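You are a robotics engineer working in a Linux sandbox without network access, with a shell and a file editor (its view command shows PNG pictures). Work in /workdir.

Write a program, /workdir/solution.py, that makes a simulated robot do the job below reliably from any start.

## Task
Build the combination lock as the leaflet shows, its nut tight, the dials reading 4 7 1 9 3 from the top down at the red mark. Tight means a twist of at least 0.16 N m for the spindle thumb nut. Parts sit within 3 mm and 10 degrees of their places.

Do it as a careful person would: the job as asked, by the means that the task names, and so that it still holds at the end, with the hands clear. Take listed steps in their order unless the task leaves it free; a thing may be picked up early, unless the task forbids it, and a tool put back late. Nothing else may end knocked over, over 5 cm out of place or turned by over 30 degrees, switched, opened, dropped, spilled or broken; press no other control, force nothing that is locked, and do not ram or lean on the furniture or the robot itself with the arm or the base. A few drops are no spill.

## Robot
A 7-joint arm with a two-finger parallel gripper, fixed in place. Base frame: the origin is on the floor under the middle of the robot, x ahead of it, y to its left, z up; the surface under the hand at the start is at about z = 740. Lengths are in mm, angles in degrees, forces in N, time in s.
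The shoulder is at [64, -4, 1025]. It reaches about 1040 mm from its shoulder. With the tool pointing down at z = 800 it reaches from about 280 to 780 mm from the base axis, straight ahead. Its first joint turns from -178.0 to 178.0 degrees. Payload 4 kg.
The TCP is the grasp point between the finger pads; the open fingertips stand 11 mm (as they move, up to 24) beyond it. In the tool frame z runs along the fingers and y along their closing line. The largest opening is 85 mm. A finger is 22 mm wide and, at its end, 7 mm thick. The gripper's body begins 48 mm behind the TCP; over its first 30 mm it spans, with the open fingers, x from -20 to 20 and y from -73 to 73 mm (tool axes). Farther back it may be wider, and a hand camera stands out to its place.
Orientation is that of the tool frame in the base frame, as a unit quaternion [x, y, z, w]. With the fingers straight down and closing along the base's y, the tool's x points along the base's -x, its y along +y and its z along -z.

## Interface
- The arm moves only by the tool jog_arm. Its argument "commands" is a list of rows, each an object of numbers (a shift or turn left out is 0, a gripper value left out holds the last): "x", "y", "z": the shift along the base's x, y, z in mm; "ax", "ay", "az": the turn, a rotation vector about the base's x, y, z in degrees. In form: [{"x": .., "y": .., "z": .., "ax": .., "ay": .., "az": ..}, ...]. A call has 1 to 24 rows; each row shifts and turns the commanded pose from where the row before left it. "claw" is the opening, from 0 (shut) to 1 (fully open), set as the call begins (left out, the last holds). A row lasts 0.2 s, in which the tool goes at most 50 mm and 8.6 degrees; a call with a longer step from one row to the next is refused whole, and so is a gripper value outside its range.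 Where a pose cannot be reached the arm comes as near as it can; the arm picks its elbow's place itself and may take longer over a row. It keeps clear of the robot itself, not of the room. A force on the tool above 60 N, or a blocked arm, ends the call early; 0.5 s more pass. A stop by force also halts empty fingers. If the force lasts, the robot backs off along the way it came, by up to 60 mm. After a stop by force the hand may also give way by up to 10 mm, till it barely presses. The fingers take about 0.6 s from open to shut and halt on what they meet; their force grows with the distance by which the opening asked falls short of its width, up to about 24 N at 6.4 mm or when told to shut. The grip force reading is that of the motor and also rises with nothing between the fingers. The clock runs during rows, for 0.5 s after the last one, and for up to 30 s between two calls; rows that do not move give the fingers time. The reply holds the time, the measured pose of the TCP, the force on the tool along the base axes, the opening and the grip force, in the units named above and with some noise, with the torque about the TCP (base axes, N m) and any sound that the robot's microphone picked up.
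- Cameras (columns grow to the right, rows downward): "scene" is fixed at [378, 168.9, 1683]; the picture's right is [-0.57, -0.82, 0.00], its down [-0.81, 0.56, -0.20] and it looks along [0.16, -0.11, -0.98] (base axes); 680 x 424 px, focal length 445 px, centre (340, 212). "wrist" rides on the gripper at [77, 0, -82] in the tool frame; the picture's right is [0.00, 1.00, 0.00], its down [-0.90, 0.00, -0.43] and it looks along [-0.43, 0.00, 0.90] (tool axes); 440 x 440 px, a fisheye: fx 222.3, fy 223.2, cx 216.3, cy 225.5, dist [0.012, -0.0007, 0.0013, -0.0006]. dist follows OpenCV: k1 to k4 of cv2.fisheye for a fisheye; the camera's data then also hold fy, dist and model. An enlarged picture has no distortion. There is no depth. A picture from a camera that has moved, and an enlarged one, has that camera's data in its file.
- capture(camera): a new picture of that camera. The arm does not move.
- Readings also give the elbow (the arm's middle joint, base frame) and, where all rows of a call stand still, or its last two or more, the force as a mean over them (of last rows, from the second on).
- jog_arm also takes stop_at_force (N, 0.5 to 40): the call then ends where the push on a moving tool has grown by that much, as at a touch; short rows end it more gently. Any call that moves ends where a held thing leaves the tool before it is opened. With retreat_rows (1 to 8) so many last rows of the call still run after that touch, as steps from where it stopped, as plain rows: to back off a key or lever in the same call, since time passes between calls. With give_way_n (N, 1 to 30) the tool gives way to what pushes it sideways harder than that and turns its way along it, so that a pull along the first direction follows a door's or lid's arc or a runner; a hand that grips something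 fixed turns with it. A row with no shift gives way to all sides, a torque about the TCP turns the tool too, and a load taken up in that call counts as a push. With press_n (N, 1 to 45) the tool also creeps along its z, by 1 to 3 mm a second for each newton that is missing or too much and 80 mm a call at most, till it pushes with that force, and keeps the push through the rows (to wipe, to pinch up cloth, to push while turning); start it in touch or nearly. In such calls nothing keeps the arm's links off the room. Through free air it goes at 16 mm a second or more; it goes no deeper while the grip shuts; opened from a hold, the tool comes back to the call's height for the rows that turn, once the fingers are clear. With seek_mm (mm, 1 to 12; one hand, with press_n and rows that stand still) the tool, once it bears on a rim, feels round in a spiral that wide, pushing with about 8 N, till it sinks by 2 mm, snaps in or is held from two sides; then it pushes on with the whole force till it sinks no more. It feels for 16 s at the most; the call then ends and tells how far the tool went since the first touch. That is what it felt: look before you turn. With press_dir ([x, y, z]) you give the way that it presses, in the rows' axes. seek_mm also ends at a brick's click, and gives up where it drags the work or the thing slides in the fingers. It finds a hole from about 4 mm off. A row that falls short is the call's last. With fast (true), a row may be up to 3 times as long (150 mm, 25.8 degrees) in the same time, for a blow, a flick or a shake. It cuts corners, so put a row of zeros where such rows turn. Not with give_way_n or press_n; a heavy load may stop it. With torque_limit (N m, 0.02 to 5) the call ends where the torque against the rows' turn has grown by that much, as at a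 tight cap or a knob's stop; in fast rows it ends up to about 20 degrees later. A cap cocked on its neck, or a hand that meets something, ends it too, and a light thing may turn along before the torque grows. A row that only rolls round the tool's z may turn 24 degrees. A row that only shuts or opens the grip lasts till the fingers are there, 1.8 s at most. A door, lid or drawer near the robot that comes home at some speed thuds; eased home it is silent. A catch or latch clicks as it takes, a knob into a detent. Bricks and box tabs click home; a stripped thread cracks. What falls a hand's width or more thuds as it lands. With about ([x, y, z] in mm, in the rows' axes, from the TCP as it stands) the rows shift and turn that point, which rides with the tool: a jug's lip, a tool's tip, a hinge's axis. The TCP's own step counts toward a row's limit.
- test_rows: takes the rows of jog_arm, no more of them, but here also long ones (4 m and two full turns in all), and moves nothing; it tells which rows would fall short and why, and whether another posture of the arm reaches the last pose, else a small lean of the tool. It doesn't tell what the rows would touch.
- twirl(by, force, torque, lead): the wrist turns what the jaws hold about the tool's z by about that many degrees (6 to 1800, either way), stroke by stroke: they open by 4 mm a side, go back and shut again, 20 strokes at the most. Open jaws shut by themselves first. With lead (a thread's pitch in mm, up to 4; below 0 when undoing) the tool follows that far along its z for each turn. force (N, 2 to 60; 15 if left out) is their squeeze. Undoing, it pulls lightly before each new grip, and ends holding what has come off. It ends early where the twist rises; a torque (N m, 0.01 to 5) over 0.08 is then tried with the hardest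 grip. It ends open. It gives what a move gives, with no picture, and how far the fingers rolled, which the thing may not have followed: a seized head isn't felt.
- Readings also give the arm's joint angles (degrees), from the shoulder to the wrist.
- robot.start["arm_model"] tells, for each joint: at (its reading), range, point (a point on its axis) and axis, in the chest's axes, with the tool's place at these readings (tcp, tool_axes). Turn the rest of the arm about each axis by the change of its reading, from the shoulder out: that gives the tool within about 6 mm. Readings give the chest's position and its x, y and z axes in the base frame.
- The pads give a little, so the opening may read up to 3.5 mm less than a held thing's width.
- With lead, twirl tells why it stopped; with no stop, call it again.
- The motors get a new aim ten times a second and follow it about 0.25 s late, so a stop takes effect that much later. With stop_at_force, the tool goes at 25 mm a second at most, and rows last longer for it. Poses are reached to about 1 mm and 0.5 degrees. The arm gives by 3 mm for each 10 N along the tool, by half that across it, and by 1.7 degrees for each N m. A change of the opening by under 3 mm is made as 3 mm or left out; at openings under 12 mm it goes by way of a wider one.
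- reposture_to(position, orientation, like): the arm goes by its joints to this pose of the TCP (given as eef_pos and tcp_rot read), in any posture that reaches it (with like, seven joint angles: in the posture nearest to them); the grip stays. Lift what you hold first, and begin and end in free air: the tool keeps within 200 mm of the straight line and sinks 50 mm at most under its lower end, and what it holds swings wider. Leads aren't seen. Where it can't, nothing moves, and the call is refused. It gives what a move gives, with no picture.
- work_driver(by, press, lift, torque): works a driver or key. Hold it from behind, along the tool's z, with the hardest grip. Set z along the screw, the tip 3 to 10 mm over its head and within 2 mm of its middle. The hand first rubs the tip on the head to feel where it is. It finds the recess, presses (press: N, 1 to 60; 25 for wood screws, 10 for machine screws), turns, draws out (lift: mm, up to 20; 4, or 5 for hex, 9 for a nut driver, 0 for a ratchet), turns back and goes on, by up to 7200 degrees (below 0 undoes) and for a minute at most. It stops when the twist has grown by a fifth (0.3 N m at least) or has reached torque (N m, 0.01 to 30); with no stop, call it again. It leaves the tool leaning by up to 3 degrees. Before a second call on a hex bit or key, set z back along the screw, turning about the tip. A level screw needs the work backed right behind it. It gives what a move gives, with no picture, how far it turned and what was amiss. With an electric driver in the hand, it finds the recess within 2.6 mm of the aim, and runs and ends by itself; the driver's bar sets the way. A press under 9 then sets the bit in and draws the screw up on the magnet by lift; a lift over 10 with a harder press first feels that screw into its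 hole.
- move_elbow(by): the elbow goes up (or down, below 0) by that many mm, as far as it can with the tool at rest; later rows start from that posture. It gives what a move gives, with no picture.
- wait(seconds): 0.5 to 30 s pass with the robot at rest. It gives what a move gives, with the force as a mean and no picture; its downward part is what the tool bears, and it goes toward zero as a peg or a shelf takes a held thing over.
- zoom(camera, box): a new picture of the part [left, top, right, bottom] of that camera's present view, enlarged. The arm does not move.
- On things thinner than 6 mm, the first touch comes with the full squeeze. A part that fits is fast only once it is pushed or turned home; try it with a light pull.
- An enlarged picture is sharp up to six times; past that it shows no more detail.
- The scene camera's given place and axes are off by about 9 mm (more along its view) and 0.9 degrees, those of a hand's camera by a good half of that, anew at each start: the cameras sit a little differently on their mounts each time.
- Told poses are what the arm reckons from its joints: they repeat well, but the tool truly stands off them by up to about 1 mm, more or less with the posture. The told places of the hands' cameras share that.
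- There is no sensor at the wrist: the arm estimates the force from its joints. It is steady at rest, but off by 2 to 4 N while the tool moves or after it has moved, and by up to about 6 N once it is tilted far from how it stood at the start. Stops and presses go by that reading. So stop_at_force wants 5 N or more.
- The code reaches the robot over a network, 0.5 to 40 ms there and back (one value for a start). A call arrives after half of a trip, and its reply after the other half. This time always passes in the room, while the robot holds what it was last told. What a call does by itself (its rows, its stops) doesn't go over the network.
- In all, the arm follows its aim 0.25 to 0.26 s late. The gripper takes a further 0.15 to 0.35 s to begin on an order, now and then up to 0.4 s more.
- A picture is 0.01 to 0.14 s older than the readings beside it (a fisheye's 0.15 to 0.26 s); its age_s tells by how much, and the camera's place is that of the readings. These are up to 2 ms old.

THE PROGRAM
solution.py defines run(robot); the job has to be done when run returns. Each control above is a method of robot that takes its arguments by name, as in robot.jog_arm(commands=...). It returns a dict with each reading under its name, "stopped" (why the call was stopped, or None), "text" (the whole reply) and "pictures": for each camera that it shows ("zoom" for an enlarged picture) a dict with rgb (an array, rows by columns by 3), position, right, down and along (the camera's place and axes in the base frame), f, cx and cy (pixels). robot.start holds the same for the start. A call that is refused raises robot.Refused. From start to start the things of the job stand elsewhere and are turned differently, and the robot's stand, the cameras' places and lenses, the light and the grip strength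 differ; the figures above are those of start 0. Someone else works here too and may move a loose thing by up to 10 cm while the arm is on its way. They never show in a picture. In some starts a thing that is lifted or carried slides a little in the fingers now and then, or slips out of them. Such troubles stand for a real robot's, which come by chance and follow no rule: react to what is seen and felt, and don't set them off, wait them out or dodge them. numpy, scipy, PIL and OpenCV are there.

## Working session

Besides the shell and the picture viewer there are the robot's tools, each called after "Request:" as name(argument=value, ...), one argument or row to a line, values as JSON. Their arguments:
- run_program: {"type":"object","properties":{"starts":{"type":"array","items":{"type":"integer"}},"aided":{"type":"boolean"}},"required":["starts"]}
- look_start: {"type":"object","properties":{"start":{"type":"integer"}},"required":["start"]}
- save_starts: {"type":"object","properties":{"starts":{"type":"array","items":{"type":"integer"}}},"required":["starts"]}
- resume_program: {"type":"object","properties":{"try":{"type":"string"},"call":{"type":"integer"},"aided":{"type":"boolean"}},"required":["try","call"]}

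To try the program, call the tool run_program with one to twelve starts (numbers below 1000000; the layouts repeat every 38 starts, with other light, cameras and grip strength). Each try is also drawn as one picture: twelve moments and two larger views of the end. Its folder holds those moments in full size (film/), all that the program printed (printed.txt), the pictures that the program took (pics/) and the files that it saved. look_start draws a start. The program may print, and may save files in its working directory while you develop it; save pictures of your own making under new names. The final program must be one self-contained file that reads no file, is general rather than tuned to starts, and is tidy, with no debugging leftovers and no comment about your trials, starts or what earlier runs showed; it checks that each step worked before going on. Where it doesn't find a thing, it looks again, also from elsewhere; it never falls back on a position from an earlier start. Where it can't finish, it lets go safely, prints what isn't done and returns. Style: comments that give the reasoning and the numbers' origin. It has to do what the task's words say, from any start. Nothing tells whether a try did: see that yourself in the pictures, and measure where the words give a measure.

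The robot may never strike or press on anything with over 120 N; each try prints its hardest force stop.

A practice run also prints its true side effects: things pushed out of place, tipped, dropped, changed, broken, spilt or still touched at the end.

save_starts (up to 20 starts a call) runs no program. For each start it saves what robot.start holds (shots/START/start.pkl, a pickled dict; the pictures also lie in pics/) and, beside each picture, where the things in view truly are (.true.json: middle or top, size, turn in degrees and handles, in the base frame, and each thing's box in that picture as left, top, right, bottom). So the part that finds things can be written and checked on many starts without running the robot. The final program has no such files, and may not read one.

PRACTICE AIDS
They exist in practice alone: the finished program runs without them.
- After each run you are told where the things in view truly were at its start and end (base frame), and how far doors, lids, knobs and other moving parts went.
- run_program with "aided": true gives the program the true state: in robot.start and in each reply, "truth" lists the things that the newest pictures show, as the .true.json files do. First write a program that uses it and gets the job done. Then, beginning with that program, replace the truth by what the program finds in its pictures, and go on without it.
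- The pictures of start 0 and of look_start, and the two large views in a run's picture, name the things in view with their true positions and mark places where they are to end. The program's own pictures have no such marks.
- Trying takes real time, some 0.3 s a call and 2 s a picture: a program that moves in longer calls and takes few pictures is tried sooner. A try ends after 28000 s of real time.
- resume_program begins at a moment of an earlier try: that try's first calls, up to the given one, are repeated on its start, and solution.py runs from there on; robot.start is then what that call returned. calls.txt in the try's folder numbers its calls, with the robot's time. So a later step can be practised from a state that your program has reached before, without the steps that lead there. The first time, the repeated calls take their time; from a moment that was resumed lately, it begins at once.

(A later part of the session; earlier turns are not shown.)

```bash
cd /workdir; ls; wc -l src/*.py; cat src/a_head.py
```

```text
M5.pkl
ba.py
brief.sh
chk.py
d5.pkl
d6.pkl
devh.py
devrun.py
digits.pkl
dm.py
e1.py
e10.py
e11.py
e12.py
e13.py
e14.py
e19.py
e2.py
e20.py
e3.py
e4.py
e5.py
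e6.py
e7.py
e8.py
e9.py
ed.py
lastdrop.sh
lib0.py
m1.py
m2.py
m3.py
mk.sh
mont.py
off.py
only.py
pics
runs
shots
show.sh
solution.py
src
src_022
start0
t1.py
t10.py
t11.py
t12.py
t13.py
t14.py
t14b.py
t15.py
t16.py
t17.py
t18.py
t19.py
t2.py
t20.py
t21.py
t22.py
t3.py
t4.py
t5.py
t6.py
t7.py
t8.py
t9.py
var.py
vis0.py
x5.pkl
x5b.pkl
  121 src/a_head.py
  424 src/b_vision.py
  359 src/c_arm.py
  758 src/d_job.py
    7 src/dev.py
 1669 total
"""Builds the combination lock: five times a core and a dial, then the end collar and the thumb nut.

The hand camera is first calibrated on the spindle. Every part is then measured by fitting its
outline to the edges of an enlarged picture: where it lies, how it sits in the fingers, and how it
sits on the spindle afterwards. A part that can't go straight from where it lies to the spindle
(too far out, tilted, wrong side up) is first laid flat on a free spot of the board.

Lengths are in mm and angles in degrees. Poses are 4 x 4 matrices, in the base frame unless named
otherwise. A part's frame has its origin in the part's middle, z along the bore and x toward the
keyway (for a dial: toward the digit 0). The spindle's frame has its origin on the tip, z up and x
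toward the key and the red mark.
"""
from collections import namedtuple
from contextlib import suppress
from itertools import islice, product
from operator import attrgetter, itemgetter

import cv2
import numpy as np
from numpy.linalg import inv, norm
from scipy.spatial.transform import Rotation

CODE = (4, 7, 1, 9, 3)      # from the top down
TABLE_Z = 740.0             # as told; only a first guess, the spindle's height is measured

# Sizes of the kit, measured in hand-camera pictures. radius: of the body; face and hole: outer and
# inner edge of the flat face; span: how far lugs, knurl or loop stand out from the axis.
Kind = namedtuple("Kind", "name count radius height face hole span")
CORE = Kind("core", 5, 10.6, 10.0, 10.6, 6.45, 12.6)
DIAL = Kind("dial", 5, 17.0, 9.6, 17.0, 13.0, 17.0)
COLLAR = Kind("collar", 1, 17.0, 14.0, 17.0, 6.4, 34.0)
NUT = Kind("nut", 1, 14.0, 13.0, 13.15, 4.95, 14.0)
KINDS = (CORE, DIAL, COLLAR, NUT)
KEYWAY_END, KEYWAY_HALF = 8.65, 2.25    # the keyway's radial end and half width
BAND_HALF = 4.3                         # half the height of a dial's white band
SHACKLE_X, SHACKLE_R = -22.0, 12.0      # middle and outer radius of the collar's loop
HUB_R, HUB_HOLE, HUB_HEIGHT = 8.35, 4.4, 3.0    # the hub on the nut's underside

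# The spindle and what it stands on, measured likewise; heights count from the tip.
TIP_R, SHAFT_R, FOOT_R = 3.0, 6.0, 17.0
SHOULDER_Z, SEAT_Z, BLOCK_Z, BOARD_Z, UNDER_Z = -13.0, -75.0, -97.0, -121.0, -132.0
BLOCK_HALF = (44.7, 54.7)
BOARD_HALF = (150.0, 320.0)
TABLE_HALF = 700.0          # half the table's length; the board lies midway, and a wall may stand at either end
LEVEL = 10.0                # a core with its dial takes this much of the spindle
PITCH = 1.25                # M8 thread
THREAD_START_Z, THREAD_END_Z = -2.2, -10.0      # the nut's underside as it first bears, and when it is down

# The digits 0 to 9 as the dials bear them, in 15 rows of 8 pixels of 0.5 mm; a row is one byte.
GLYPHS = ("107c7eeeeeeeeeeeeeeeeeeefe7e18", "0c1c7c7c1c1c1c1c1c1c1c1c1c1c1c", "1c7e7e77e7e70e0e1c3838707fff7e",
          "387efeee0e1e1c1e0eeeeeeefe7c38", "1e3e3e3e3e7e6e6e6eeeffff0e0e0e", "1e7e7e60687e7e660666e6ee7e7e18",
          "007e7e66e6e0fefefee6e6ee7e7e18", "7efe7e0e0e1c1c1c38383878707070", "187e7eeee67e7e7eeee6e6ee7e7c18",
          "187e7ee6e6e6ee7e7e0666ee7e7e18")


# ---------------------------------------------------------------------------------- poses

def pose(position=(0, 0, 0), turn=(0, 0, 0)):
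    """A pose from a position and a rotation vector."""
    result = np.eye(4)
    result[:3, :3] = Rotation.from_rotvec(turn, degrees=True).as_matrix()
    result[:3, 3] = position
    return result


def spin(angle):
    return pose(turn=(0, 0, angle))


def shift(x=0.0, y=0.0, z=0.0):
    return pose((x, y, z))


def turned(frame, turn):
    """A pose turned about its own origin by a rotation vector in base axes."""
    return pose(frame[:3, 3], turn) @ shift(*-frame[:3, 3]) @ frame


def apply(frame, points):
    return np.asarray(points) @ frame[:3, :3].T + frame[:3, 3]


def unit(vector):
    return np.asarray(vector) / (norm(vector, axis=-1, keepdims=True) + 1e-12)


def wrap(angle):
    return (angle + 180.0) % 360.0 - 180.0


def heading(vector):
    return np.degrees(np.arctan2(vector[1], vector[0]))


def angle_between(a, b):
    return np.degrees(np.arccos(np.clip(unit(a) @ unit(b), -1, 1)))


def turn_between(a, b):
    """Rotation vector, in base axes, that takes pose a to pose b."""
    return Rotation.from_matrix(b[:3, :3] @ a[:3, :3].T).as_rotvec(degrees=True)


def differ(a, b, distance, angle):
    """Whether two poses are farther apart, or turned farther from each other, than this."""
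    return norm(a[:3, 3] - b[:3, 3]) > distance or norm(turn_between(a, b)) > angle


def swing(a, b):
    """Shortest rotation vector that takes direction a to direction b."""
    return unit(np.cross(a, b)) * angle_between(a, b)


def leaning(amount, toward):
    """Rotation vector that tips the upward direction by `amount` toward a heading."""
    return amount * np.array([-np.sin(np.radians(toward)), np.cos(np.radians(toward)), 0.0])


UP = np.array([0.0, 0.0, 1.0])
FLIP = pose(turn=(180, 0, 0))   # tool straight down, its camera on the +x side; or a part turned over
```

```bash
cd /workdir; cat src/b_vision.py
```

```text
# ---------------------------------------------------------------------------------- outlines
# An outline is an array with a row (point, tangent) for each bit of edge that an eye can see.

def arc(radius, z, count, start=0.0, end=360.0, x=0.0):
    a = np.radians(start + (end - start) * (np.arange(count) + 0.5) / count)
    return np.c_[x + radius * np.cos(a), radius * np.sin(a), np.full(count, z), -np.sin(a), np.cos(a), 0 * a]


def line(a, b, count):
    a, b = np.array(a, float), np.array(b, float)
    along = (np.arange(count)[:, None] + 0.5) / count
    return np.c_[a + along * (b - a), np.tile(unit(b - a), (count, 1))]


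def rectangle(half, z, count):
    corners = [(half[0] * i, half[1] * j, z) for i, j in ((1, 1), (-1, 1), (-1, -1), (1, -1))]
    return np.vstack([line(corners[k - 1], corners[k], count) for k in range(4)])


def facing(eye, radius):
    """The range of headings in which a cylinder's wall faces the eye."""
    half = np.degrees(np.arccos(min(0.999, radius / (norm(eye[:2]) + 1e-9))))
    return heading(eye) - half, heading(eye) + half


def flanks(eye, radius, low, high, count):
    """The two straight edges of a cylinder's silhouette."""
    ends = [(radius * np.cos(a), radius * np.sin(a)) for a in np.radians(facing(eye, radius))]
    return np.vstack([line((*end, low), (*end, high), count) for end in ends])


def behind(points, eye, radius, low, high):
    """Which points a cylinder round the z axis hides from the eye."""
    ray = eye - points[:, :3]
    nearest = -np.sum(points[:, :2] * ray[:, :2], axis=1) / np.sum(ray[:, :2] ** 2, axis=1)
    enter, leave = np.maximum((low - points[:, 2]) / ray[:, 2], 0), (high - points[:, 2]) / ray[:, 2]
    passing = points[:, :2] + np.clip(nearest, enter, leave)[:, None] * ray[:, :2]
    return (norm(passing, axis=1) < radius) & (leave > 0)


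def round_outline(kind, eye):
    """The edges of a part that don't change when it turns about its axis."""
    side = np.copysign(1, eye[2])       # seen from below, the part is drawn upside down and then mirrored
    eye, end = eye * (1, 1, side), kind.height / 2
    low, top = -end, end                # of the wall
    first, last = facing(eye, kind.radius)
    wall = last - first > 100           # seen more steeply, the wall's edges run into each other
    face = eye[2] > 0.2 * norm(eye)     # seen more flatly, the face's edges do
    edges = [arc(HUB_HOLE if kind is NUT and side < 0 else kind.hole, end, 32)] if face else []
    if kind is NUT:
        low, top = (low + HUB_HEIGHT, top) if side > 0 else (low, top - HUB_HEIGHT)
        edges += [arc(HUB_R, end, 30)] if side < 0 else []
        edges += [] if face else [flanks(eye, HUB_R, -side * end, side * (HUB_HEIGHT - end), 5)]
    if kind is DIAL and wall:
        # On the near side the white band's edges outshine the black rim's.
        edges += [arc(kind.face, top, 30, last, first + 360), arc(kind.radius, BAND_HALF, 24, first, last),
                  arc(kind.radius, -BAND_HALF, 18, first + 15, last - 15)]
    else:
        rim = arc(kind.face, top, 54)
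        edges.append(rim[~behind(rim, eye, HUB_R, top, end)] if top < end else rim)
        if wall and (kind is not NUT or not face):      # the nut's knurl mirrors what it stands on
            edges.append(arc((kind.radius + kind.face) / 2, low, 18, first, last))
    if wall:
        edges.append(flanks(eye, kind.radius, low + 1, top - 1, 3 if face else 12))
    return np.vstack(edges) * (1, 1, side, 1, 1, side)


def keyed_outline(kind):
    """The edges that tell how a core or the collar is turned."""
    top, mouth = kind.height / 2, kind.hole - 0.1
    edges = [line((mouth, y, top), (KEYWAY_END - 0.3, y, top), 4) for y in (-KEYWAY_HALF, KEYWAY_HALF)]
    edges.append(line((KEYWAY_END, 0.3 - KEYWAY_HALF, top), (KEYWAY_END, KEYWAY_HALF - 0.3, top), 6))
    if kind is COLLAR:
        edges.append(arc(SHACKLE_R, 0.0, 14, 100, 260, SHACKLE_X))
    return np.vstack(edges)


def spindle_outline(eye, stack=0.0):
    """The block, the spindle's foot, and the shaft above a stack of the given height."""
    top = SEAT_Z + stack
    low = [rectangle(BLOCK_HALF, BLOCK_Z, 14), arc(FOOT_R, BLOCK_Z, 20, *facing(eye, FOOT_R)),
           flanks(eye, FOOT_R, BLOCK_Z, SEAT_Z, 4)]
    if not stack:
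        low.append(arc(FOOT_R, SEAT_Z, 40))
    low = np.vstack(low)
    low = low[~behind(low, eye, KEYWAY_END, top, 0) & ~behind(low, eye, FOOT_R - 0.2, BLOCK_Z, top)]
    edges = [low, arc(TIP_R, 0.0, 24)]
    if top + 10 < SHOULDER_Z:
        edges.append(flanks(eye, SHAFT_R, top + 6, SHOULDER_Z - 1, int((SHOULDER_Z - top) / 5)))
    return np.vstack(edges)


# ---------------------------------------------------------------------------------- pictures

def sample(image, pixels):
    """The image at these places; a pixel's middle lies at half-integer coordinates."""
    pixels = (pixels - 0.5).astype(np.float32)
    return cv2.remap(image, pixels[..., 0], pixels[..., 1], cv2.INTER_LINEAR, borderMode=cv2.BORDER_CONSTANT)


class View:
    """A picture free of distortion, with the camera's pose and the picture's edges."""

    def __init__(self, rgb, camera, focal, centre, valid=None):
        self.rgb, self.camera, self.focal, self.centre = rgb, camera, focal, np.array(centre, float)
        # In logarithms an edge is as strong in shade as in sun; the 20 keeps grain in the blacks down.
        level = cv2.GaussianBlur(np.log(rgb.astype(np.float32) + 20), (0, 0), 1.0)
        self.valid = np.ones(rgb.shape[:2], bool) if valid is None else valid
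        self.dx, self.dy = (cv2.Sobel(level, cv2.CV_32F, i, 1 - i) / 8 * self.valid[..., None] for i in (1, 0))
        xx, yy, xy = (self.dx ** 2).sum(2), (self.dy ** 2).sum(2), (self.dx * self.dy).sum(2)
        self.noise = max(0.006, 2 * float(np.sqrt(np.median((xx + yy)[self.valid]))))
        # Each pixel's edge direction at twice its angle, so that dark-to-light equals light-to-dark.
        # Its length nears 1 for all that stands clear of the noise: shape counts, not contrast.
        self.field = np.dstack([xx - yy, 2 * xy]) / (xx + yy + self.noise ** 2)[..., None]

    @property
    def eye(self):
        return self.camera[:3, 3]

    def pixels(self, points, placed=None):
        """Where base-frame points show; with `placed`, points of a frame placed so in the camera's."""
        local = apply(inv(self.camera) if placed is None else placed, points)
        return local[..., :2] / np.maximum(local[..., 2:], 1e-6) * self.focal + self.centre

    def ray(self, pixel):
        return self.camera[:3, :3] @ unit(np.r_[(np.asarray(pixel) - self.centre) / self.focal, 1.0])

    def at_height(self, pixel, z):
        ray = self.ray(pixel)
        return self.eye + ray * (z - self.eye[2]) / ray[2]

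    def colours(self, points):
        return sample(self.rgb, self.pixels(points)).astype(np.float32)

    def trace(self, outline, placed):
        """An outline's pixels and the picture normals there."""
        pixels = self.pixels(outline[:, :3], placed)
        along = unit(self.pixels(outline[:, :3] + 0.05 * outline[:, 3:], placed) - pixels)
        return pixels, along[:, ::-1] * (1, -1)

    def redrawn(self, point, half, grain, along=None):
        """The surroundings of a point, `grain` mm to the pixel, for a camera turned to look `along`."""
        along = unit(point - self.eye) if along is None else along
        camera = turned(self.camera, swing(self.camera[:3, 2], along))
        local = apply(inv(camera), point)
        size, focal = int(2 * half / grain), local[2] / grain
        centre = size / 2 - local[:2] / local[2] * focal
        grid = np.dstack(np.meshgrid(np.arange(size) + 0.5, np.arange(size) + 0.5))
        source = self.pixels(apply(camera, np.dstack([(grid - centre) / focal, np.ones((size, size))])))
        valid = np.all((source > 4) & (source < np.array(self.rgb.shape[1::-1]) - 4), axis=2)
        smooth = cv2.GaussianBlur(self.rgb, (0, 0), max(0.3, 0.35 * self.focal / focal))
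        valid = cv2.erode(valid.astype(np.uint8), np.ones((5, 5), np.uint8)) > 0
        return View(sample(smooth, source), camera, focal, centre, valid)

    def agreement(self, outline, frame):
        """How well the picture's edges follow an outline: 0 by chance, 1 at best."""
        pixels, normals = self.trace(outline, inv(self.camera) @ frame)
        return float(np.mean(np.sum(sample(self.field, pixels[None])[0] * doubled(normals), axis=1)))

    def agreement_map(self, outline, frame):
        """The agreement for every pixel that the frame's origin could be shifted to."""
        pixels, normals = self.trace(outline, inv(self.camera) @ frame)
        offsets = np.rint(pixels - self.pixels(frame[:3, 3])).astype(int)
        reach = np.abs(offsets).max(axis=0)
        kernel = np.zeros((2 * reach[1] + 1, 2 * reach[0] + 1, 2), np.float32)
        np.add.at(kernel, (offsets[:, 1] + reach[1], offsets[:, 0] + reach[0]), doubled(normals) / len(offsets))
        return sum(cv2.filter2D(self.field[..., k], -1, kernel[..., k], borderType=cv2.BORDER_CONSTANT)
                   for k in range(2))

    def best_shift(self, outline, frame, within, taken=()):
        """The best agreement within so many mm across the line of sight, and the frame shifted there.

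        Places less than a core's radius from the points `taken` are passed over.
        """
        scores = self.agreement_map(outline, frame)
        grain = apply(inv(self.camera), frame[:3, 3])[2] / self.focal
        grid = np.dstack(np.indices(scores.shape)[::-1]) + 0.5
        steps = (grid - self.pixels(frame[:3, 3])) * grain
        scores[norm(steps, axis=2) > within] = -1
        for point in taken:
            scores[norm(grid - self.pixels(point), axis=2) * grain < CORE.radius] = -1
        best = np.unravel_index(scores.argmax(), scores.shape)
        return float(scores[best]), shift(*(self.camera[:3, :2] @ steps[best])) @ frame

    def nearest_edges(self, pixels, normals, reach):
        """For each pixel the likeliest edge within `reach` pixels along its normal, and a weight."""
        steps = np.arange(-reach - 1, reach + 1.01, 0.5)
        places = pixels[:, None] + steps[None, :, None] * normals[:, None]
        dx, dy = sample(self.dx, places), sample(self.dy, places)
        nx, ny = normals[:, None, :1], normals[:, None, 1:]
        across, along = norm(dx * nx + dy * ny, axis=2), norm(dx * ny - dy * nx, axis=2)
        before, here, after = across[:, :-2], across[:, 1:-1], across[:, 2:]
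        peaks = (here >= before) & (here > after) & (along[:, 1:-1] < 0.5 * here)
        merit = peaks * np.sqrt(here) * np.exp(-(steps[1:-1] / reach) ** 2)
        best = (np.arange(len(pixels)), merit.argmax(axis=1))
        before, here, after = before[best], here[best], after[best]
        # A parabola through the peak gives the fraction of a step.
        fraction = np.clip(0.5 * (before - after) / np.minimum(before - 2 * here + after, -1e-9), -1, 1)
        offset = steps[1:-1][best[1]] + 0.5 * fraction
        return pixels + offset[:, None] * normals, peaks[best] * here ** 2 / (here ** 2 + 4 * self.noise ** 2)


def doubled(normals):
    return np.c_[normals[:, 0] ** 2 - normals[:, 1] ** 2, 2 * normals[:, 0] * normals[:, 1]]


def fit_edges(views, outline, placed, spread, reaches, guesses=None):
    """Finds the numbers x that lay an outline on the edges of all the views.

    outline(eye) is the model and placed(x, i) its frame in the camera of view i. x starts at zero,
    where it is held as loosely as `spread` says. Edges are sought within each of `reaches` (mm) in
    turn, at first round the frames `guesses` if there are any.
    """
    x, hold = np.zeros(len(spread)), np.diag(1.0 / np.square(spread))
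    for turn, reach in enumerate(reaches):
        found = []
        for i, view in enumerate(views):
            frame = guesses[i] if guesses and turn == 0 else placed(x, i)
            model = outline(inv(frame)[:3, 3])
            pixels, normals = view.trace(model, frame)
            size = max(1.5, reach * view.focal / frame[2, 3])
            targets, weights = view.nearest_edges(pixels, normals, size)
            found.append((model[:, :3], targets, normals, weights, np.full(len(model), size)))
        weights, sizes = (np.concatenate([f[k] for f in found]) for k in (3, 4))

        def misses(y):
            return np.concatenate([np.sum((view.pixels(f[0], placed(y, i)) - f[1]) * f[2], axis=1)
                                   for i, (view, f) in enumerate(zip(views, found))])

        slopes = np.array([(misses(x + 0.01 * step) - misses(x)) / 0.01 for step in np.eye(len(x))]).T
        for slack in (20.0 if guesses and turn == 0 else 1.0, 0.5, 0.25, 0.25):
            miss = misses(x)
            trust = weights / (1 + (miss / (slack * sizes)) ** 2)      # stray edges lose their say
            x = x - np.linalg.solve(slopes.T @ (slopes * trust[:, None]) + hold, slopes.T @ (miss * trust) + hold @ x)
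    return x


def fit_frame(views, outline, frame, spread, reaches, guesses=None):
    """Refines a pose; `spread` is for shifts along and turns about its own axes."""
    starts = [inv(view.camera) @ frame for view in views]
    x = fit_edges(views, outline, lambda y, i: starts[i] @ pose(y[:3], y[3:]), spread, reaches, guesses)
    return frame @ pose(x[:3], x[3:])


def eye_in(view, frame):
    return apply(inv(frame), view.eye)


# ---------------------------------------------------------------------------------- measuring parts

def digit_strip():
    """A dial's whole band unrolled, 1 for ink; a column is one degree and a row 0.25 mm."""
    strip = np.zeros((30, 360), np.float32)
    for digit, glyph in enumerate(GLYPHS):
        bits = np.unpackbits(np.frombuffer(bytes.fromhex(glyph), np.uint8)).reshape(15, 8)
        strip[:, 36 * digit + 11:36 * digit + 25] = cv2.resize(bits.astype(np.float32), (14, 30))
        strip[:, [36 * digit, 36 * digit + 35]] = 0.45     # the rules between the digits
    return cv2.GaussianBlur(np.roll(strip, -18, axis=1), (0, 0), 0.8)


def unrolled_band(view, frame, half):
    """The ink on a dial's band within `half` degrees of the side that faces the camera."""
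    a, z = np.meshgrid(np.radians(heading(eye_in(view, frame)) + np.arange(-half, half) + 0.5),
                       np.arange(4.375, -4.4, -0.25))
    grey = view.colours(apply(frame, np.dstack([DIAL.radius * np.cos(a), DIAL.radius * np.sin(a), z]))).mean(2)
    # The paper's brightness changes round the dial; it is what is left once narrow ink is closed over.
    paper = cv2.morphologyEx(np.percentile(grey, 85, axis=0)[None], cv2.MORPH_CLOSE, np.ones((1, 17), np.uint8))
    return (1 - grey / (cv2.blur(paper, (7, 1)) + 1)).clip(-0.2, 1).astype(np.float32)


def read_dial(view, frame, half=52):
    """The dial's frame with x at its 0 and z up the digits, and how far that reading beats any other."""
    band, strip = unrolled_band(view, frame, half), digit_strip()
    strip = np.hstack([strip, strip[:, :2 * half]])
    scores = np.array([np.max([cv2.matchTemplate(strip, np.ascontiguousarray(ink[row:row + 30]),
                                                 cv2.TM_CCOEFF_NORMED)[0, :360] for row in range(7)], axis=0)
                       for ink in (band, band[::-1, ::-1])])
    over, column = np.unravel_index(scores.argmax(), scores.shape)
    best = scores[over, column]
    scores[over, np.abs(wrap(np.arange(360) - column)) < 18] = -1
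    toward_eye = frame @ spin(heading(eye_in(view, frame)))
    return (toward_eye @ FLIP if over else toward_eye) @ spin(-column - half), float(best - scores.max())


def redness(view, frame, radii, heights):
    """How red a band round the axis is at each whole degree of heading; the band runs between two circles."""
    a, r, z = np.radians(np.arange(360)), np.linspace(*radii, 5)[:, None], np.linspace(*heights, 5)[:, None]
    band = apply(frame, np.dstack([r * np.cos(a), r * np.sin(a), z + 0 * a]))
    red, green, blue = np.moveaxis(view.colours(band), 2, 0)
    # Wood is reddish too, but has far more green than blue; the mark has as little of either.
    share = ((red - green - 2 * np.abs(green - blue)) / (red + 40)).clip(0, None).mean(axis=0)
    return np.convolve(np.tile(share, 3), np.ones(9) / 9, "same")[360:720]


def read_keyway(view, kind, frame):
    """The frame of a core or the collar with x at its keyway, and how far that beats any other turn."""
    if eye_in(view, frame)[2] < 0:
        frame = frame @ FLIP
    model, turns = keyed_outline(kind), np.arange(0, 360, 2)
    scores = np.array([view.agreement(model, frame @ spin(turn)) for turn in turns])
    top = kind.height / 2
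    if kind is COLLAR:      # black in black, its keyway is faint; the red mark lies the same way
        scores += redness(view, frame, (kind.radius + 0.2,) * 2, (top - 1, top))[turns]
    best = turns[scores.argmax()]
    lead = scores.max() - scores[np.abs(wrap(turns - best)) > 20].max()
    frame = fit_frame([view], lambda _: model[:14], frame @ spin(best), (1e-3,) * 5 + (2,), (0.4, 0.3))
    # The mark reaches 1 mm onto the collar's upper face alone; there it scores 0.25 even in glare.
    if kind is COLLAR and redness(view, frame, (kind.radius - 1, kind.radius - 0.4), (top, top))[0] < 0.12:
        frame = frame @ FLIP
    return frame, float(lead)


# fit: the outline's agreement with the edges; read: whether the turn about the axis is seen, not just as guessed.
Sighting = namedtuple("Sighting", "kind frame fit read")
# A part in the open fits by 0.75 or more and one partly hidden by 0.55; other things fit by less than 0.5,
# and parts of another kind by less than 0.7.
CLEAR_FIT, GOOD_FIT, FAIR_FIT = 0.72, 0.6, 0.5


def all_tilts(middle):
    """Frames whose axes point every way but down, some 13 degrees apart; level ones lie twice as close."""
    rings = [(tilt, max(1, int(28 * np.sin(np.radians(tilt))))) for tilt in range(0, 79, 13)] + [(90, 56)]
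    return [pose(middle, leaning(tilt, 360 * k / count)) for tilt, count in rings for k in range(count)]


def tilt_of(frame):
    return angle_between(UP, frame[:3, 2])


def measure_part(views, kind, guesses, within, spread=(3, 3, 3, 6, 6), taken=()):
    """Finds a part within so many mm of one of the guessed poses: coarsely round each, finely from the best five."""
    def outline(eye):
        return round_outline(kind, eye)

    def refined(starts):
        fitted = fit_frame(views, outline, starts[0], (*spread, 1e-3), (1.2, 0.8, 0.5, 0.3, 0.3),
                           [inv(view.camera) @ start for view, start in zip(views, starts)])
        return np.mean([view.agreement(outline(eye_in(view, fitted)), fitted) for view in views]), fitted

    middles = np.array([guess[:3, 3] for guess in guesses])
    half = within + kind.radius + 8 + np.ptp(middles, axis=0).max() / 2
    coarse = [view.redrawn(middles.mean(axis=0), half, max(0.4, half / 80)) for view in views]
    matches = [[view.best_shift(outline(eye_in(view, guess)), guess, within, taken) for view in coarse]
               for guess in guesses]
    matches.sort(key=lambda match: -sum(score for score, _ in match))
    fit, frame = max((refined([found for _, found in match]) for match in matches[:5]), key=itemgetter(0))
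    read = True
    if kind is NUT:     # with the knurl in the same place, the hub may be on its other side
        over = frame @ shift(z=HUB_HEIGHT) @ FLIP
        fit, frame = max((fit, frame), refined([over] * len(views)), key=itemgetter(0))
    else:
        reading, lead = max((read_dial(view, frame) if kind is DIAL else read_keyway(view, kind, frame)
                            for view in views), key=itemgetter(1))
        read = lead > (0.03 if kind is DIAL else 0.25)      # digits are much alike, a keyway is the only one
        frame = reading if read else frame
    if kind is CORE and frame[2, 2] < 0:    # it is the same both ways up
        frame = frame @ FLIP
    return Sighting(kind, frame, float(fit), read)


# ---------------------------------------------------------------------------------- finding things

def greenish(rgb):
    """The board's green is 1.5 times its red; a colour cast takes greys to 1.15 at the most."""
    red, green, blue = np.moveaxis(rgb.astype(np.float32), -1, 0)
    return (green > 1.2 * red + 2) & (green > 1.05 * blue)


def wooden(rgb):
    """The table has three times as much red as blue; paper and steel have 1.1 times as much."""
    red, green, blue = np.moveaxis(rgb.astype(np.float32), -1, 0)
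    return (red > 1.7 * blue + 4) & (red > 1.1 * green)


def mean_over(image, radius, width=-1):
    """The mean round each pixel: over a disc, or over a ring of the given width."""
    half = radius + abs(width) + 4
    kernel = cv2.circle(np.zeros((2 * half + 1,) * 2, np.float32), (half, half), radius, 1, width)
    kernel = cv2.GaussianBlur(kernel, (0, 0), 2)
    return cv2.filter2D(image.astype(np.float32), -1, kernel / kernel.sum(), borderType=cv2.BORDER_CONSTANT)


def find_green(view):
    """The middle of the largest green patch, or None if there is none of 100 square cm."""
    mask = cv2.morphologyEx(greenish(view.rgb).astype(np.uint8), cv2.MORPH_OPEN, np.ones((3, 3), np.uint8))
    count, _, stats, middles = cv2.connectedComponentsWithStats(mask)
    if count < 2:
        return None
    largest = 1 + stats[1:, cv2.CC_STAT_AREA].argmax()
    point = view.at_height(middles[largest], TABLE_Z)
    area = stats[largest, cv2.CC_STAT_AREA] * (norm(point - view.eye) / view.focal) ** 2
    return point if area > 10000 and point[2] < view.eye[2] else None


def find_block(view, place):
    """The best match for the block's top amid green, and the spindle's frame there (or half a turn off)."""
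    z = TABLE_Z + BLOCK_Z - UNDER_Z
    middle = np.r_[place[:2], z]
    plan = view.redrawn(middle, 260, 1.5, -UP)
    amid_green = mean_over(greenish(plan.rgb), 62, 12)      # 85 to 100 mm out: just round the block
    turns = range(0, 180, 2)
    scores = np.array([plan.agreement_map(rectangle(BLOCK_HALF, 0, 24), pose(middle, (0, 0, turn))) for turn in turns])
    scores *= np.minimum(amid_green / 0.6, 1)
    turn, row, column = np.unravel_index(scores.argmax(), scores.shape)
    top = plan.at_height((column + 0.5, row + 0.5), z)
    return float(scores.max()), pose(top - BLOCK_Z * UP, (0, 0, turns[turn]))


def spot_things(view, place):
    """(score, point) for all small things in a picture from above, whatever their kind, colour or tilt.

    Such a thing has strong edges that run every way, while grain and borders run one way only.
    Unless it is of brass, it is also a patch of neither green nor wood amid green or wood.
    """
    plan = view.redrawn(place, 200, 0.7, -UP)      # at this scale a dial's radius is 24 pixels
    xx, yy, xy = (plan.dx ** 2).sum(2), (plan.dy ** 2).sum(2), (plan.dx * plan.dy).sum(2)
    total, along, across = (mean_over(term / (xx + yy + 0.2 ** 2), 24) for term in (xx + yy, xx - yy, 2 * xy))
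    smooth = cv2.GaussianBlur(plan.rgb, (0, 0), 1.5)
    odd = plan.valid & ~greenish(smooth) & ~wooden(smooth)
    scores = total - np.hypot(along, across) + 0.35 * (mean_over(odd, 21) - 1.5 * mean_over(odd, 52, 12)).clip(0, None)
    peaks = (scores > 0.14) & (scores == cv2.dilate(scores, np.ones((31, 31), np.uint8)))
    return [(float(scores[row, column]), plan.at_height((column + 0.5, row + 0.5), place[2]))
            for row, column in np.argwhere(peaks)]
```

```bash
cd /workdir; cat src/c_arm.py
```

```text
# ---------------------------------------------------------------------------------- the arm

class Trouble(Exception):
    """A step went wrong in a way that a fresh look and another go may mend."""


class Slipped(Trouble):
    """The part has left the fingers."""


class GiveUp(Exception):
    """The job can't be finished."""


WIDE = 85.0         # the largest opening
THINNEST = 17.0     # every part is wider than this, and the spindle with its key is narrower
# The ranges used of the last four joints: at least 10 degrees off their ends and off being straight.
EASY = ((19, 137), (-135, 135), (14, 108), (-165, 165))


def tool_pose(position, yaw, lean=(0, 0, 0)):
    """The tool pointing down with its camera toward the heading `yaw`, then leant."""
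    return pose(position, lean) @ spin(yaw) @ FLIP


def lean_and_yaw(tool):
    lean = swing(UP, -tool[:3, 2])
    return lean, heading((pose(turn=-lean) @ tool)[:3, 0])


class Arm:
    """Moves the tool and takes pictures with the hand camera."""

    def __init__(self, robot):
        self.robot, self.holding = robot, False
        self.note(robot.start, lost_aim=True)
        model = robot.start["arm_model"]
        points = np.array(model["point"])
        chest = np.array(robot.start["chest axes"]).T
        self.shoulder = robot.start["chest position"] + chest @ (points[0, 0], points[0, 1], points[1, 2])
        self.upper, self.fore = norm(points[3] - points[1]), norm(points[5] - points[3])
        self.hand = norm(model["tcp"] - points[5])
        # 12 mm short of straight the elbow is still bent by 20 degrees, and forces read well.
        self.stretch = self.upper + self.fore - 12
        self.lens = robot.start["pictures"]["wrist"]
        self.mount = inv(self.tool) @ camera_of(self.lens)

    def note(self, reading, lost_aim=False):
        """Takes in a reply. Rows count from the commanded pose, so that is tracked beside the measured one."""
        self.reading, self.width = reading, reading["grip_width"]
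        self.tool = pose(reading["eef_pos"], Rotation.from_quat(reading["tcp_rot"]).as_rotvec(degrees=True))
        if lost_aim:
            self.aim = self.tool
        if self.holding and self.width < THINNEST:
            self.holding = False
            raise Slipped("the part slipped out of the fingers")
        return reading

    def joints(self, tool):
        """The joint angles for a pose with the elbow straight up, or None if it is out of reach."""
        wrist = tool[:3, 3] - self.hand * tool[:3, 2] - self.shoulder
        far = norm(wrist)
        if not abs(self.upper - self.fore) < far < self.upper + self.fore:
            return None
        elbow = np.degrees(np.arccos((far ** 2 - self.upper ** 2 - self.fore ** 2) / (2 * self.upper * self.fore)))
        upper = angle_between(UP, wrist) - np.degrees(np.arcsin(self.fore * np.sin(np.radians(elbow)) / far))
        rest = inv(spin(heading(wrist)) @ pose(turn=(0, upper + elbow, 0))) @ tool
        roll, bend, twist = heading(rest[:2, 2]), angle_between(UP, rest[:3, 2]), heading(rest[2, :2] * (-1, 1))
        return np.array([heading(wrist), upper, 0.0, elbow, -roll, bend, wrap(180 - twist)])

    def reaches(self, tool, spare=0):
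        """Whether elbow and wrist are within their easy ranges, with so many degrees to spare."""
        joints = self.joints(tool)
        return joints is not None and all(low + spare < joint < high - spare
                                          for joint, (low, high) in zip(joints[3:], EASY))

    def unease(self, tool):
        """A cost for a pose within reach: for a wound-up wrist, and more for a straight one, which may turn over."""
        roll, bend, twist = self.joints(tool)[4:]
        return abs(twist) / 40 + max(0, 45 - bend) / 2 + max(0, abs(roll) - 75) / 4

    def drawn_in(self, tool):
        """The pose, moved toward the shoulder as far as it takes to be within the arm's length."""
        wrist = tool[:3, 3] - self.hand * tool[:3, 2] - self.shoulder
        excess = norm(wrist[:2]) - np.sqrt(max(self.stretch ** 2 - wrist[2] ** 2, 1))
        return shift(*(-max(excess, 0) * unit(wrist[:2]))) @ tool

    def strain(self, way):
        """By how many degrees the wrist would come too near an end (175) on this way, or needlessly near straight."""
        joints = np.array([self.reading["joint angles"]] + [self.joints(tool) for tool in way])
        roll, twist = (joints[0, k] + np.cumsum(wrap(np.diff(joints[:, k]))) for k in (4, 6))
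        return max(0, np.abs(roll).max() - 150, np.abs(twist).max() - max(170, abs(joints[0, 6])),
                   min(30, joints[1, 5], joints[-1, 5]) - joints[1:, 5].min())

    def route(self, stops):
        """The way through these poses, within reach, and turning the long way round where that spares the wrist."""
        way = []
        for start, goal in zip([self.aim] + stops, stops):
            way = min((way + [self.drawn_in(tool) for tool in self.path(start, goal, long_way=choice)]
                       for choice in (False, True)), key=self.strain)
        return way

    def path(self, start, goal, step=40.0, long_way=False):
        """Poses, one for each row, on a straight way."""
        (lean0, yaw0), (lean1, yaw1) = lean_and_yaw(start), lean_and_yaw(goal)
        yaw = wrap(yaw1 - yaw0)
        yaw -= np.copysign(360, yaw) * long_way
        way = goal[:3, 3] - start[:3, 3]
        count = int(np.ceil(max(1, norm(way) / step, (abs(yaw) + norm(lean1 - lean0)) / 7.5)))     # a row may turn 8.6
        return [tool_pose(start[:3, 3] + t * way, yaw0 + t * yaw, lean0 + t * (lean1 - lean0))
                for t in np.arange(1, count + 1) / count]

    def follow(self, poses, **options):
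        """Goes through the poses and comes to rest. Returns False if the arm stopped short."""
        for first in range(0, len(poses), 22):
            # Two rows of standing still let the arm catch up before the next picture, which is 0.2 s old.
            batch = poses[first:first + 22]
            batch += [batch[-1]] * 2
            steps = [np.r_[b[:3, 3] - a[:3, 3], turn_between(a, b)] for a, b in zip([self.aim] + batch, batch)]
            rows = [dict(zip(("x", "y", "z", "ax", "ay", "az"), step.tolist())) for step in steps]
            reading = self.robot.jog_arm(commands=rows, **options)
            self.aim = batch[-1]
            self.note(reading, lost_aim=bool(reading["stopped"]))
            if reading["stopped"] and self.holding:     # if the part has left, the fingers need a moment to show it
                self.note(self.robot.wait(seconds=1.0))
            if reading["stopped"] or differ(self.tool, self.aim, 6, 3):     # six times the arm's usual error
                self.aim = self.tool
                return False
        return True

    def move(self, goal, step=40.0, **options):
        return self.follow(self.path(self.aim, goal, step), **options)

    def rise(self, height):
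        """Goes straight up to this height, as far as the arm's length allows."""
        to_go = height - self.aim[2, 3]
        return to_go <= 0 or self.move(self.drawn_in(shift(z=to_go) @ self.aim), step=15)

    def settle(self, goal, within=0.6):
        """Moves there, and again if the tool is left off by more than friction in the joints explains."""
        for _ in range(3):
            if not self.move(goal):
                raise Trouble("the arm stopped short")
            miss = self.tool[:3, 3] - goal[:3, 3]
            if norm(miss[:2]) < within and abs(miss[2]) < 2 * within:
                return
            self.aim = shift(*(0.7 * miss)) @ self.aim

    def compose(self):
        """In free air: puts the elbow back up, as the plans assume, and drops what the tracked aim has drifted."""
        if abs(self.reading["joint angles"][2]) > 35:
            top = self.shoulder[2] + self.upper * np.cos(np.radians(self.joints(self.drawn_in(self.tool))[1]))
            self.note(self.robot.move_elbow(by=float(np.clip(top + 5 - self.reading["elbow"][2], 5, 400))))
        if differ(self.tool, self.aim, 1.5, 0.8):
            self.aim = self.tool

    def contorted(self):
        """Whether the arm has got into another posture than the plans assume: elbow down or wrist turned over."""
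        joints = self.reading["joint angles"]
        return abs(joints[2]) > 75 or abs(joints[4]) > 160 or joints[5] < 0

    def seek(self):
        """Feels round for the way down, with the lightest push that the force reading can hold."""
        self.note(self.robot.jog_arm(commands=[{}] * 3, press_n=7, seek_mm=2.5, press_dir=[0, 0, -1]), lost_aim=True)

    def open(self, width):
        self.holding = False
        if abs(width - self.width) > 2:
            self.follow([self.aim] * 3, claw=min(width / WIDE, 1.0))

    def shut(self):
        self.follow([self.aim] * 4, claw=0.0)
        self.holding = self.width > THINNEST

    def repose(self, goal, like=None):
        """Goes by the joints, to the planned posture unless told another. Both ends must be in free air."""
        try:
            self.note(self.robot.reposture_to(
                position=goal[:3, 3].tolist(), orientation=Rotation.from_matrix(goal[:3, :3]).as_quat().tolist(),
                like=(self.joints(goal) if like is None else like).tolist()), lost_aim=True)
        except self.robot.Refused:
            return False
        return True

    def untwist(self):
        """Turns a wrist that has gone over back again; only while it is straight does that not swing the tool about."""
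        wrist = apply(self.tool, (0, 0, -self.hand))
        straight = pose(wrist, swing(self.tool[:3, 2], wrist - self.reading["elbow"])) @ shift(*-wrist) @ self.tool
        self.repose(straight, np.multiply(self.reading["joint angles"], (1, 1, 1, 1, 1, 0, 1)))
        # Now the fifth and the last joint share an axis, so the last can take over the fifth's turn.
        joints = self.joints(straight)
        self.repose(straight, np.r_[joints[:4], 0, joints[5], wrap(joints[4] + joints[6])])

    def look(self, point, half):
        """An enlarged picture of what lies within `half` mm of a point."""
        camera = self.tool @ self.mount
        local = apply(inv(camera), point)
        off_axis = np.radians(angle_between(UP, local))
        # A fisheye's radius grows with the angle; its small distortion doesn't matter for aiming.
        middle = np.array([self.lens["cx"], self.lens["cy"]]) + self.lens["f"] * off_axis * unit(local[:2])
        size = self.lens["f"] * np.arctan(half / norm(local))
        middle = np.clip(middle, size, np.array(self.lens["rgb"].shape[1::-1]) - size)
        picture = self.robot.zoom(camera="wrist", box=np.r_[middle - size, middle + size].tolist())["pictures"]["zoom"]
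        return View(picture["rgb"], camera, picture["f"], (picture["cx"], picture["cy"]))


def camera_of(picture):
    axes = Rotation.from_matrix(np.c_[picture["right"], picture["down"], picture["along"]])
    return pose(picture["position"], axes.as_rotvec(degrees=True))


# ---------------------------------------------------------------------------------- keeping clear

def fingertips(width):
    """How far the fingertips stand beyond the TCP: the told 11 to 24 mm, measured by touch at these openings."""
    return float(np.interp(width, (0, 21, 32, 39, 47, 59, 85), (23.9, 24.1, 23.5, 22.9, 21.6, 19.3, 11.0)))


PALM = 48.0     # the gripper's body begins this far behind the TCP
PAD = 11.0      # half a finger's width


def box_points(x, y, z, gap):
    """Points all over a box's faces, at most `gap` apart."""
    axes = [np.linspace(low, high, int(np.ceil(abs(high - low) / gap)) + 1) for low, high in (x, y, z)]
    grid = np.stack(np.meshgrid(*axes, indexing="ij"), axis=-1)
    skin = np.ones(grid.shape[:3], bool)
    skin[1:-1, 1:-1, 1:-1] = False
    return grid[skin]


# The hand behind the fingers in tool axes, from side views of it, with some 4 mm to spare:
# body, cable box, camera, camera housing, and the round coupling and wrist.
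HAND = np.vstack([box_points((-22, 22), (-75, 75), (-PALM, -90), 12),
                  box_points((-64, -35), (-24, 24), (-81, -134), 12),
                  box_points((40, 108), (-19, 19), (-72, -122), 12),
                  box_points((40, 85), (-52, 52), (-110, -172), 18),
                  *(arc(42, z, 20)[:, :3] for z in (-76, -100)),
                  *(arc(52, z, 20)[:, :3] for z in (-130, -160, -200, -250, -310, -360))])


def tips(width):
    """The corners of the two fingertips."""
    return np.array(list(product((-PAD, PAD), (-width / 2 - 7.5, width / 2 + 7.5), [fingertips(width)])))


def hand_points(width):
    """Points all over the hand at this opening: pad, the finger's thicker root and its links, on each side."""
    tip, gap = fingertips(width), width / 2
    finger = np.vstack([box_points((-PAD, PAD), (gap, gap + 7.5), (tip, tip - 8), 5.5),
                        box_points((-PAD, PAD), (gap, gap + 14), (tip - 10, tip - 36), 9),
                        box_points((-20, 20), (gap + 4, 74), (tip - 38, -PALM), 12)])
    return np.vstack([finger, finger * (1, -1, 1), HAND])


def box_distance(points, low, high):
    outside = np.maximum(np.array(low) - points, points - high)
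    return norm(outside.clip(0, None), axis=1) + outside.max(axis=1).clip(None, 0)


def post_distance(points, middle, radius, top):
    return np.maximum(norm(points[:, :2] - middle[:2], axis=1) - radius, points[:, 2] - top)


class Part:
    """A loose part, where it was last seen."""

    def __init__(self, kind, frame):
        self.kind, self.frame, self.failures = kind, frame, 0

    @property
    def middle(self):
        return self.frame[:3, 3]

    @property
    def posts(self):
        """(middle, radius) of upright posts that enclose the part."""
        if self.kind is COLLAR:
            return [(self.middle, COLLAR.radius), (apply(self.frame, (SHACKLE_X, 0, 0)), SHACKLE_R)]
        return [(self.middle, self.kind.span)]

    def distance(self, points):
        half = half_height(self.kind, self.frame)
        return min(post_distance(points, middle, radius, middle[2] + half).min() for middle, radius in self.posts)


def half_height(kind, frame):
    """How far a part in this pose reaches above and below its middle."""
    upright = min(abs(frame[2, 2]), 1.0)
    return upright * kind.height / 2 + np.sqrt(1 - upright ** 2) * kind.radius


class Room:
    """What has been found on the table, and whether the hand keeps clear of it."""

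    def __init__(self, spindle):
        self.spindle = spindle
        self.stack = 0.0                # how high the spindle is filled
        self.parts = []
        self.leaflet = BOARD_HALF[0]    # x of its foot in the board's frame; till it is seen, as near as it could be

    @property
    def board(self):
        """The board's frame: on its top, x along its short side, away from the robot."""
        return self.spindle @ shift(z=BOARD_Z) @ spin(0 if self.spindle[:2, 0] @ self.spindle[:2, 3] > 0 else 180)

    @property
    def floors(self):
        """The heights that a part may lie on: table, board and block."""
        return self.spindle[2, 3] + np.array([UNDER_Z, BOARD_Z, BLOCK_Z])

    @property
    def cruise(self):
        """A TCP height at which the fingertips and a held part pass 20 mm over the spindle."""
        return self.spindle[2, 3] + 55

    def off_axis(self, point):
        return norm(point[:2] - self.spindle[:2, 3])

    def lies_flat(self, kind, frame):
        """Whether a measured pose is, within its errors, that of a part lying on a face."""
        underside = frame[2, 3] - kind.height / 2
        return abs(frame[2, 2]) > np.cos(np.radians(5)) and np.abs(underside - self.floors).min() < 3

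    def laid(self, kind, frame, eye):
        """A measured pose, made exact if the part lies flat: one view tells the distance worst."""
        if not self.lies_flat(kind, frame):
            return frame
        z = min(self.floors + kind.height / 2, key=lambda z: abs(z - frame[2, 3]))
        exact = turned(frame, swing(frame[:3, 2], np.sign(frame[2, 2]) * UP))
        exact[:3, 3] = eye + (frame[:3, 3] - eye) * (z - eye[2]) / (frame[2, 3] - eye[2])
        return exact

    def hidden(self, point, eye):
        """Whether the spindle, with all that may be on it, stands between the eye and a part there."""
        point, eye = apply(inv(self.spindle), [point, eye])
        return bool(behind(point[None], eye, FOOT_R + 12, UNDER_Z, SEAT_Z + self.stack)[0]
                    or behind(point[None], eye, SHAFT_R + 10, UNDER_Z, 0)[0])

    def clearance(self, points, ignore=None, spindle=True):
        """The least distance of the points from all things, but for one part; below 0 if inside."""
        on_board, on_spindle = apply(inv(self.board), points), apply(inv(self.spindle), points)
        above_table = points[:, 2] - self.floors[0]
        lean = np.radians(27)       # the leaflet leans back by about 33 degrees; less is taken, to be safe
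        block = np.add(BLOCK_HALF, 1)
        gaps = [above_table, (self.leaflet - on_board[:, 0]) * np.cos(lean) + above_table * np.sin(lean),
                TABLE_HALF - 20 - np.abs(on_board[:, 1]),
                box_distance(on_board, (-BOARD_HALF[0], -BOARD_HALF[1], -50), (*BOARD_HALF, 0)),
                box_distance(on_spindle, (*-block, UNDER_Z), (*block, BLOCK_Z)),
                box_distance(on_spindle, (-12, 0, UNDER_Z), (12, BLOCK_HALF[1] + 19, BLOCK_Z))]     # the block's knob
        if spindle:     # kept off more widely, as the hand's points are up to 12 mm apart
            gaps += [post_distance(on_spindle, (0, 0), 14, 4),
                     post_distance(on_spindle, (0, 0), FOOT_R + 5, SEAT_Z + self.stack + 3)]
            if self.stack > len(CODE) * LEVEL:      # the collar is on
                gaps.append(post_distance(on_spindle, (SHACKLE_X, 0), SHACKLE_R + 5, SEAT_Z + self.stack))
        gaps += [part.distance(points) - 1 for part in self.parts if part is not ignore]
        return min(gap.min() for gap in gaps)
```

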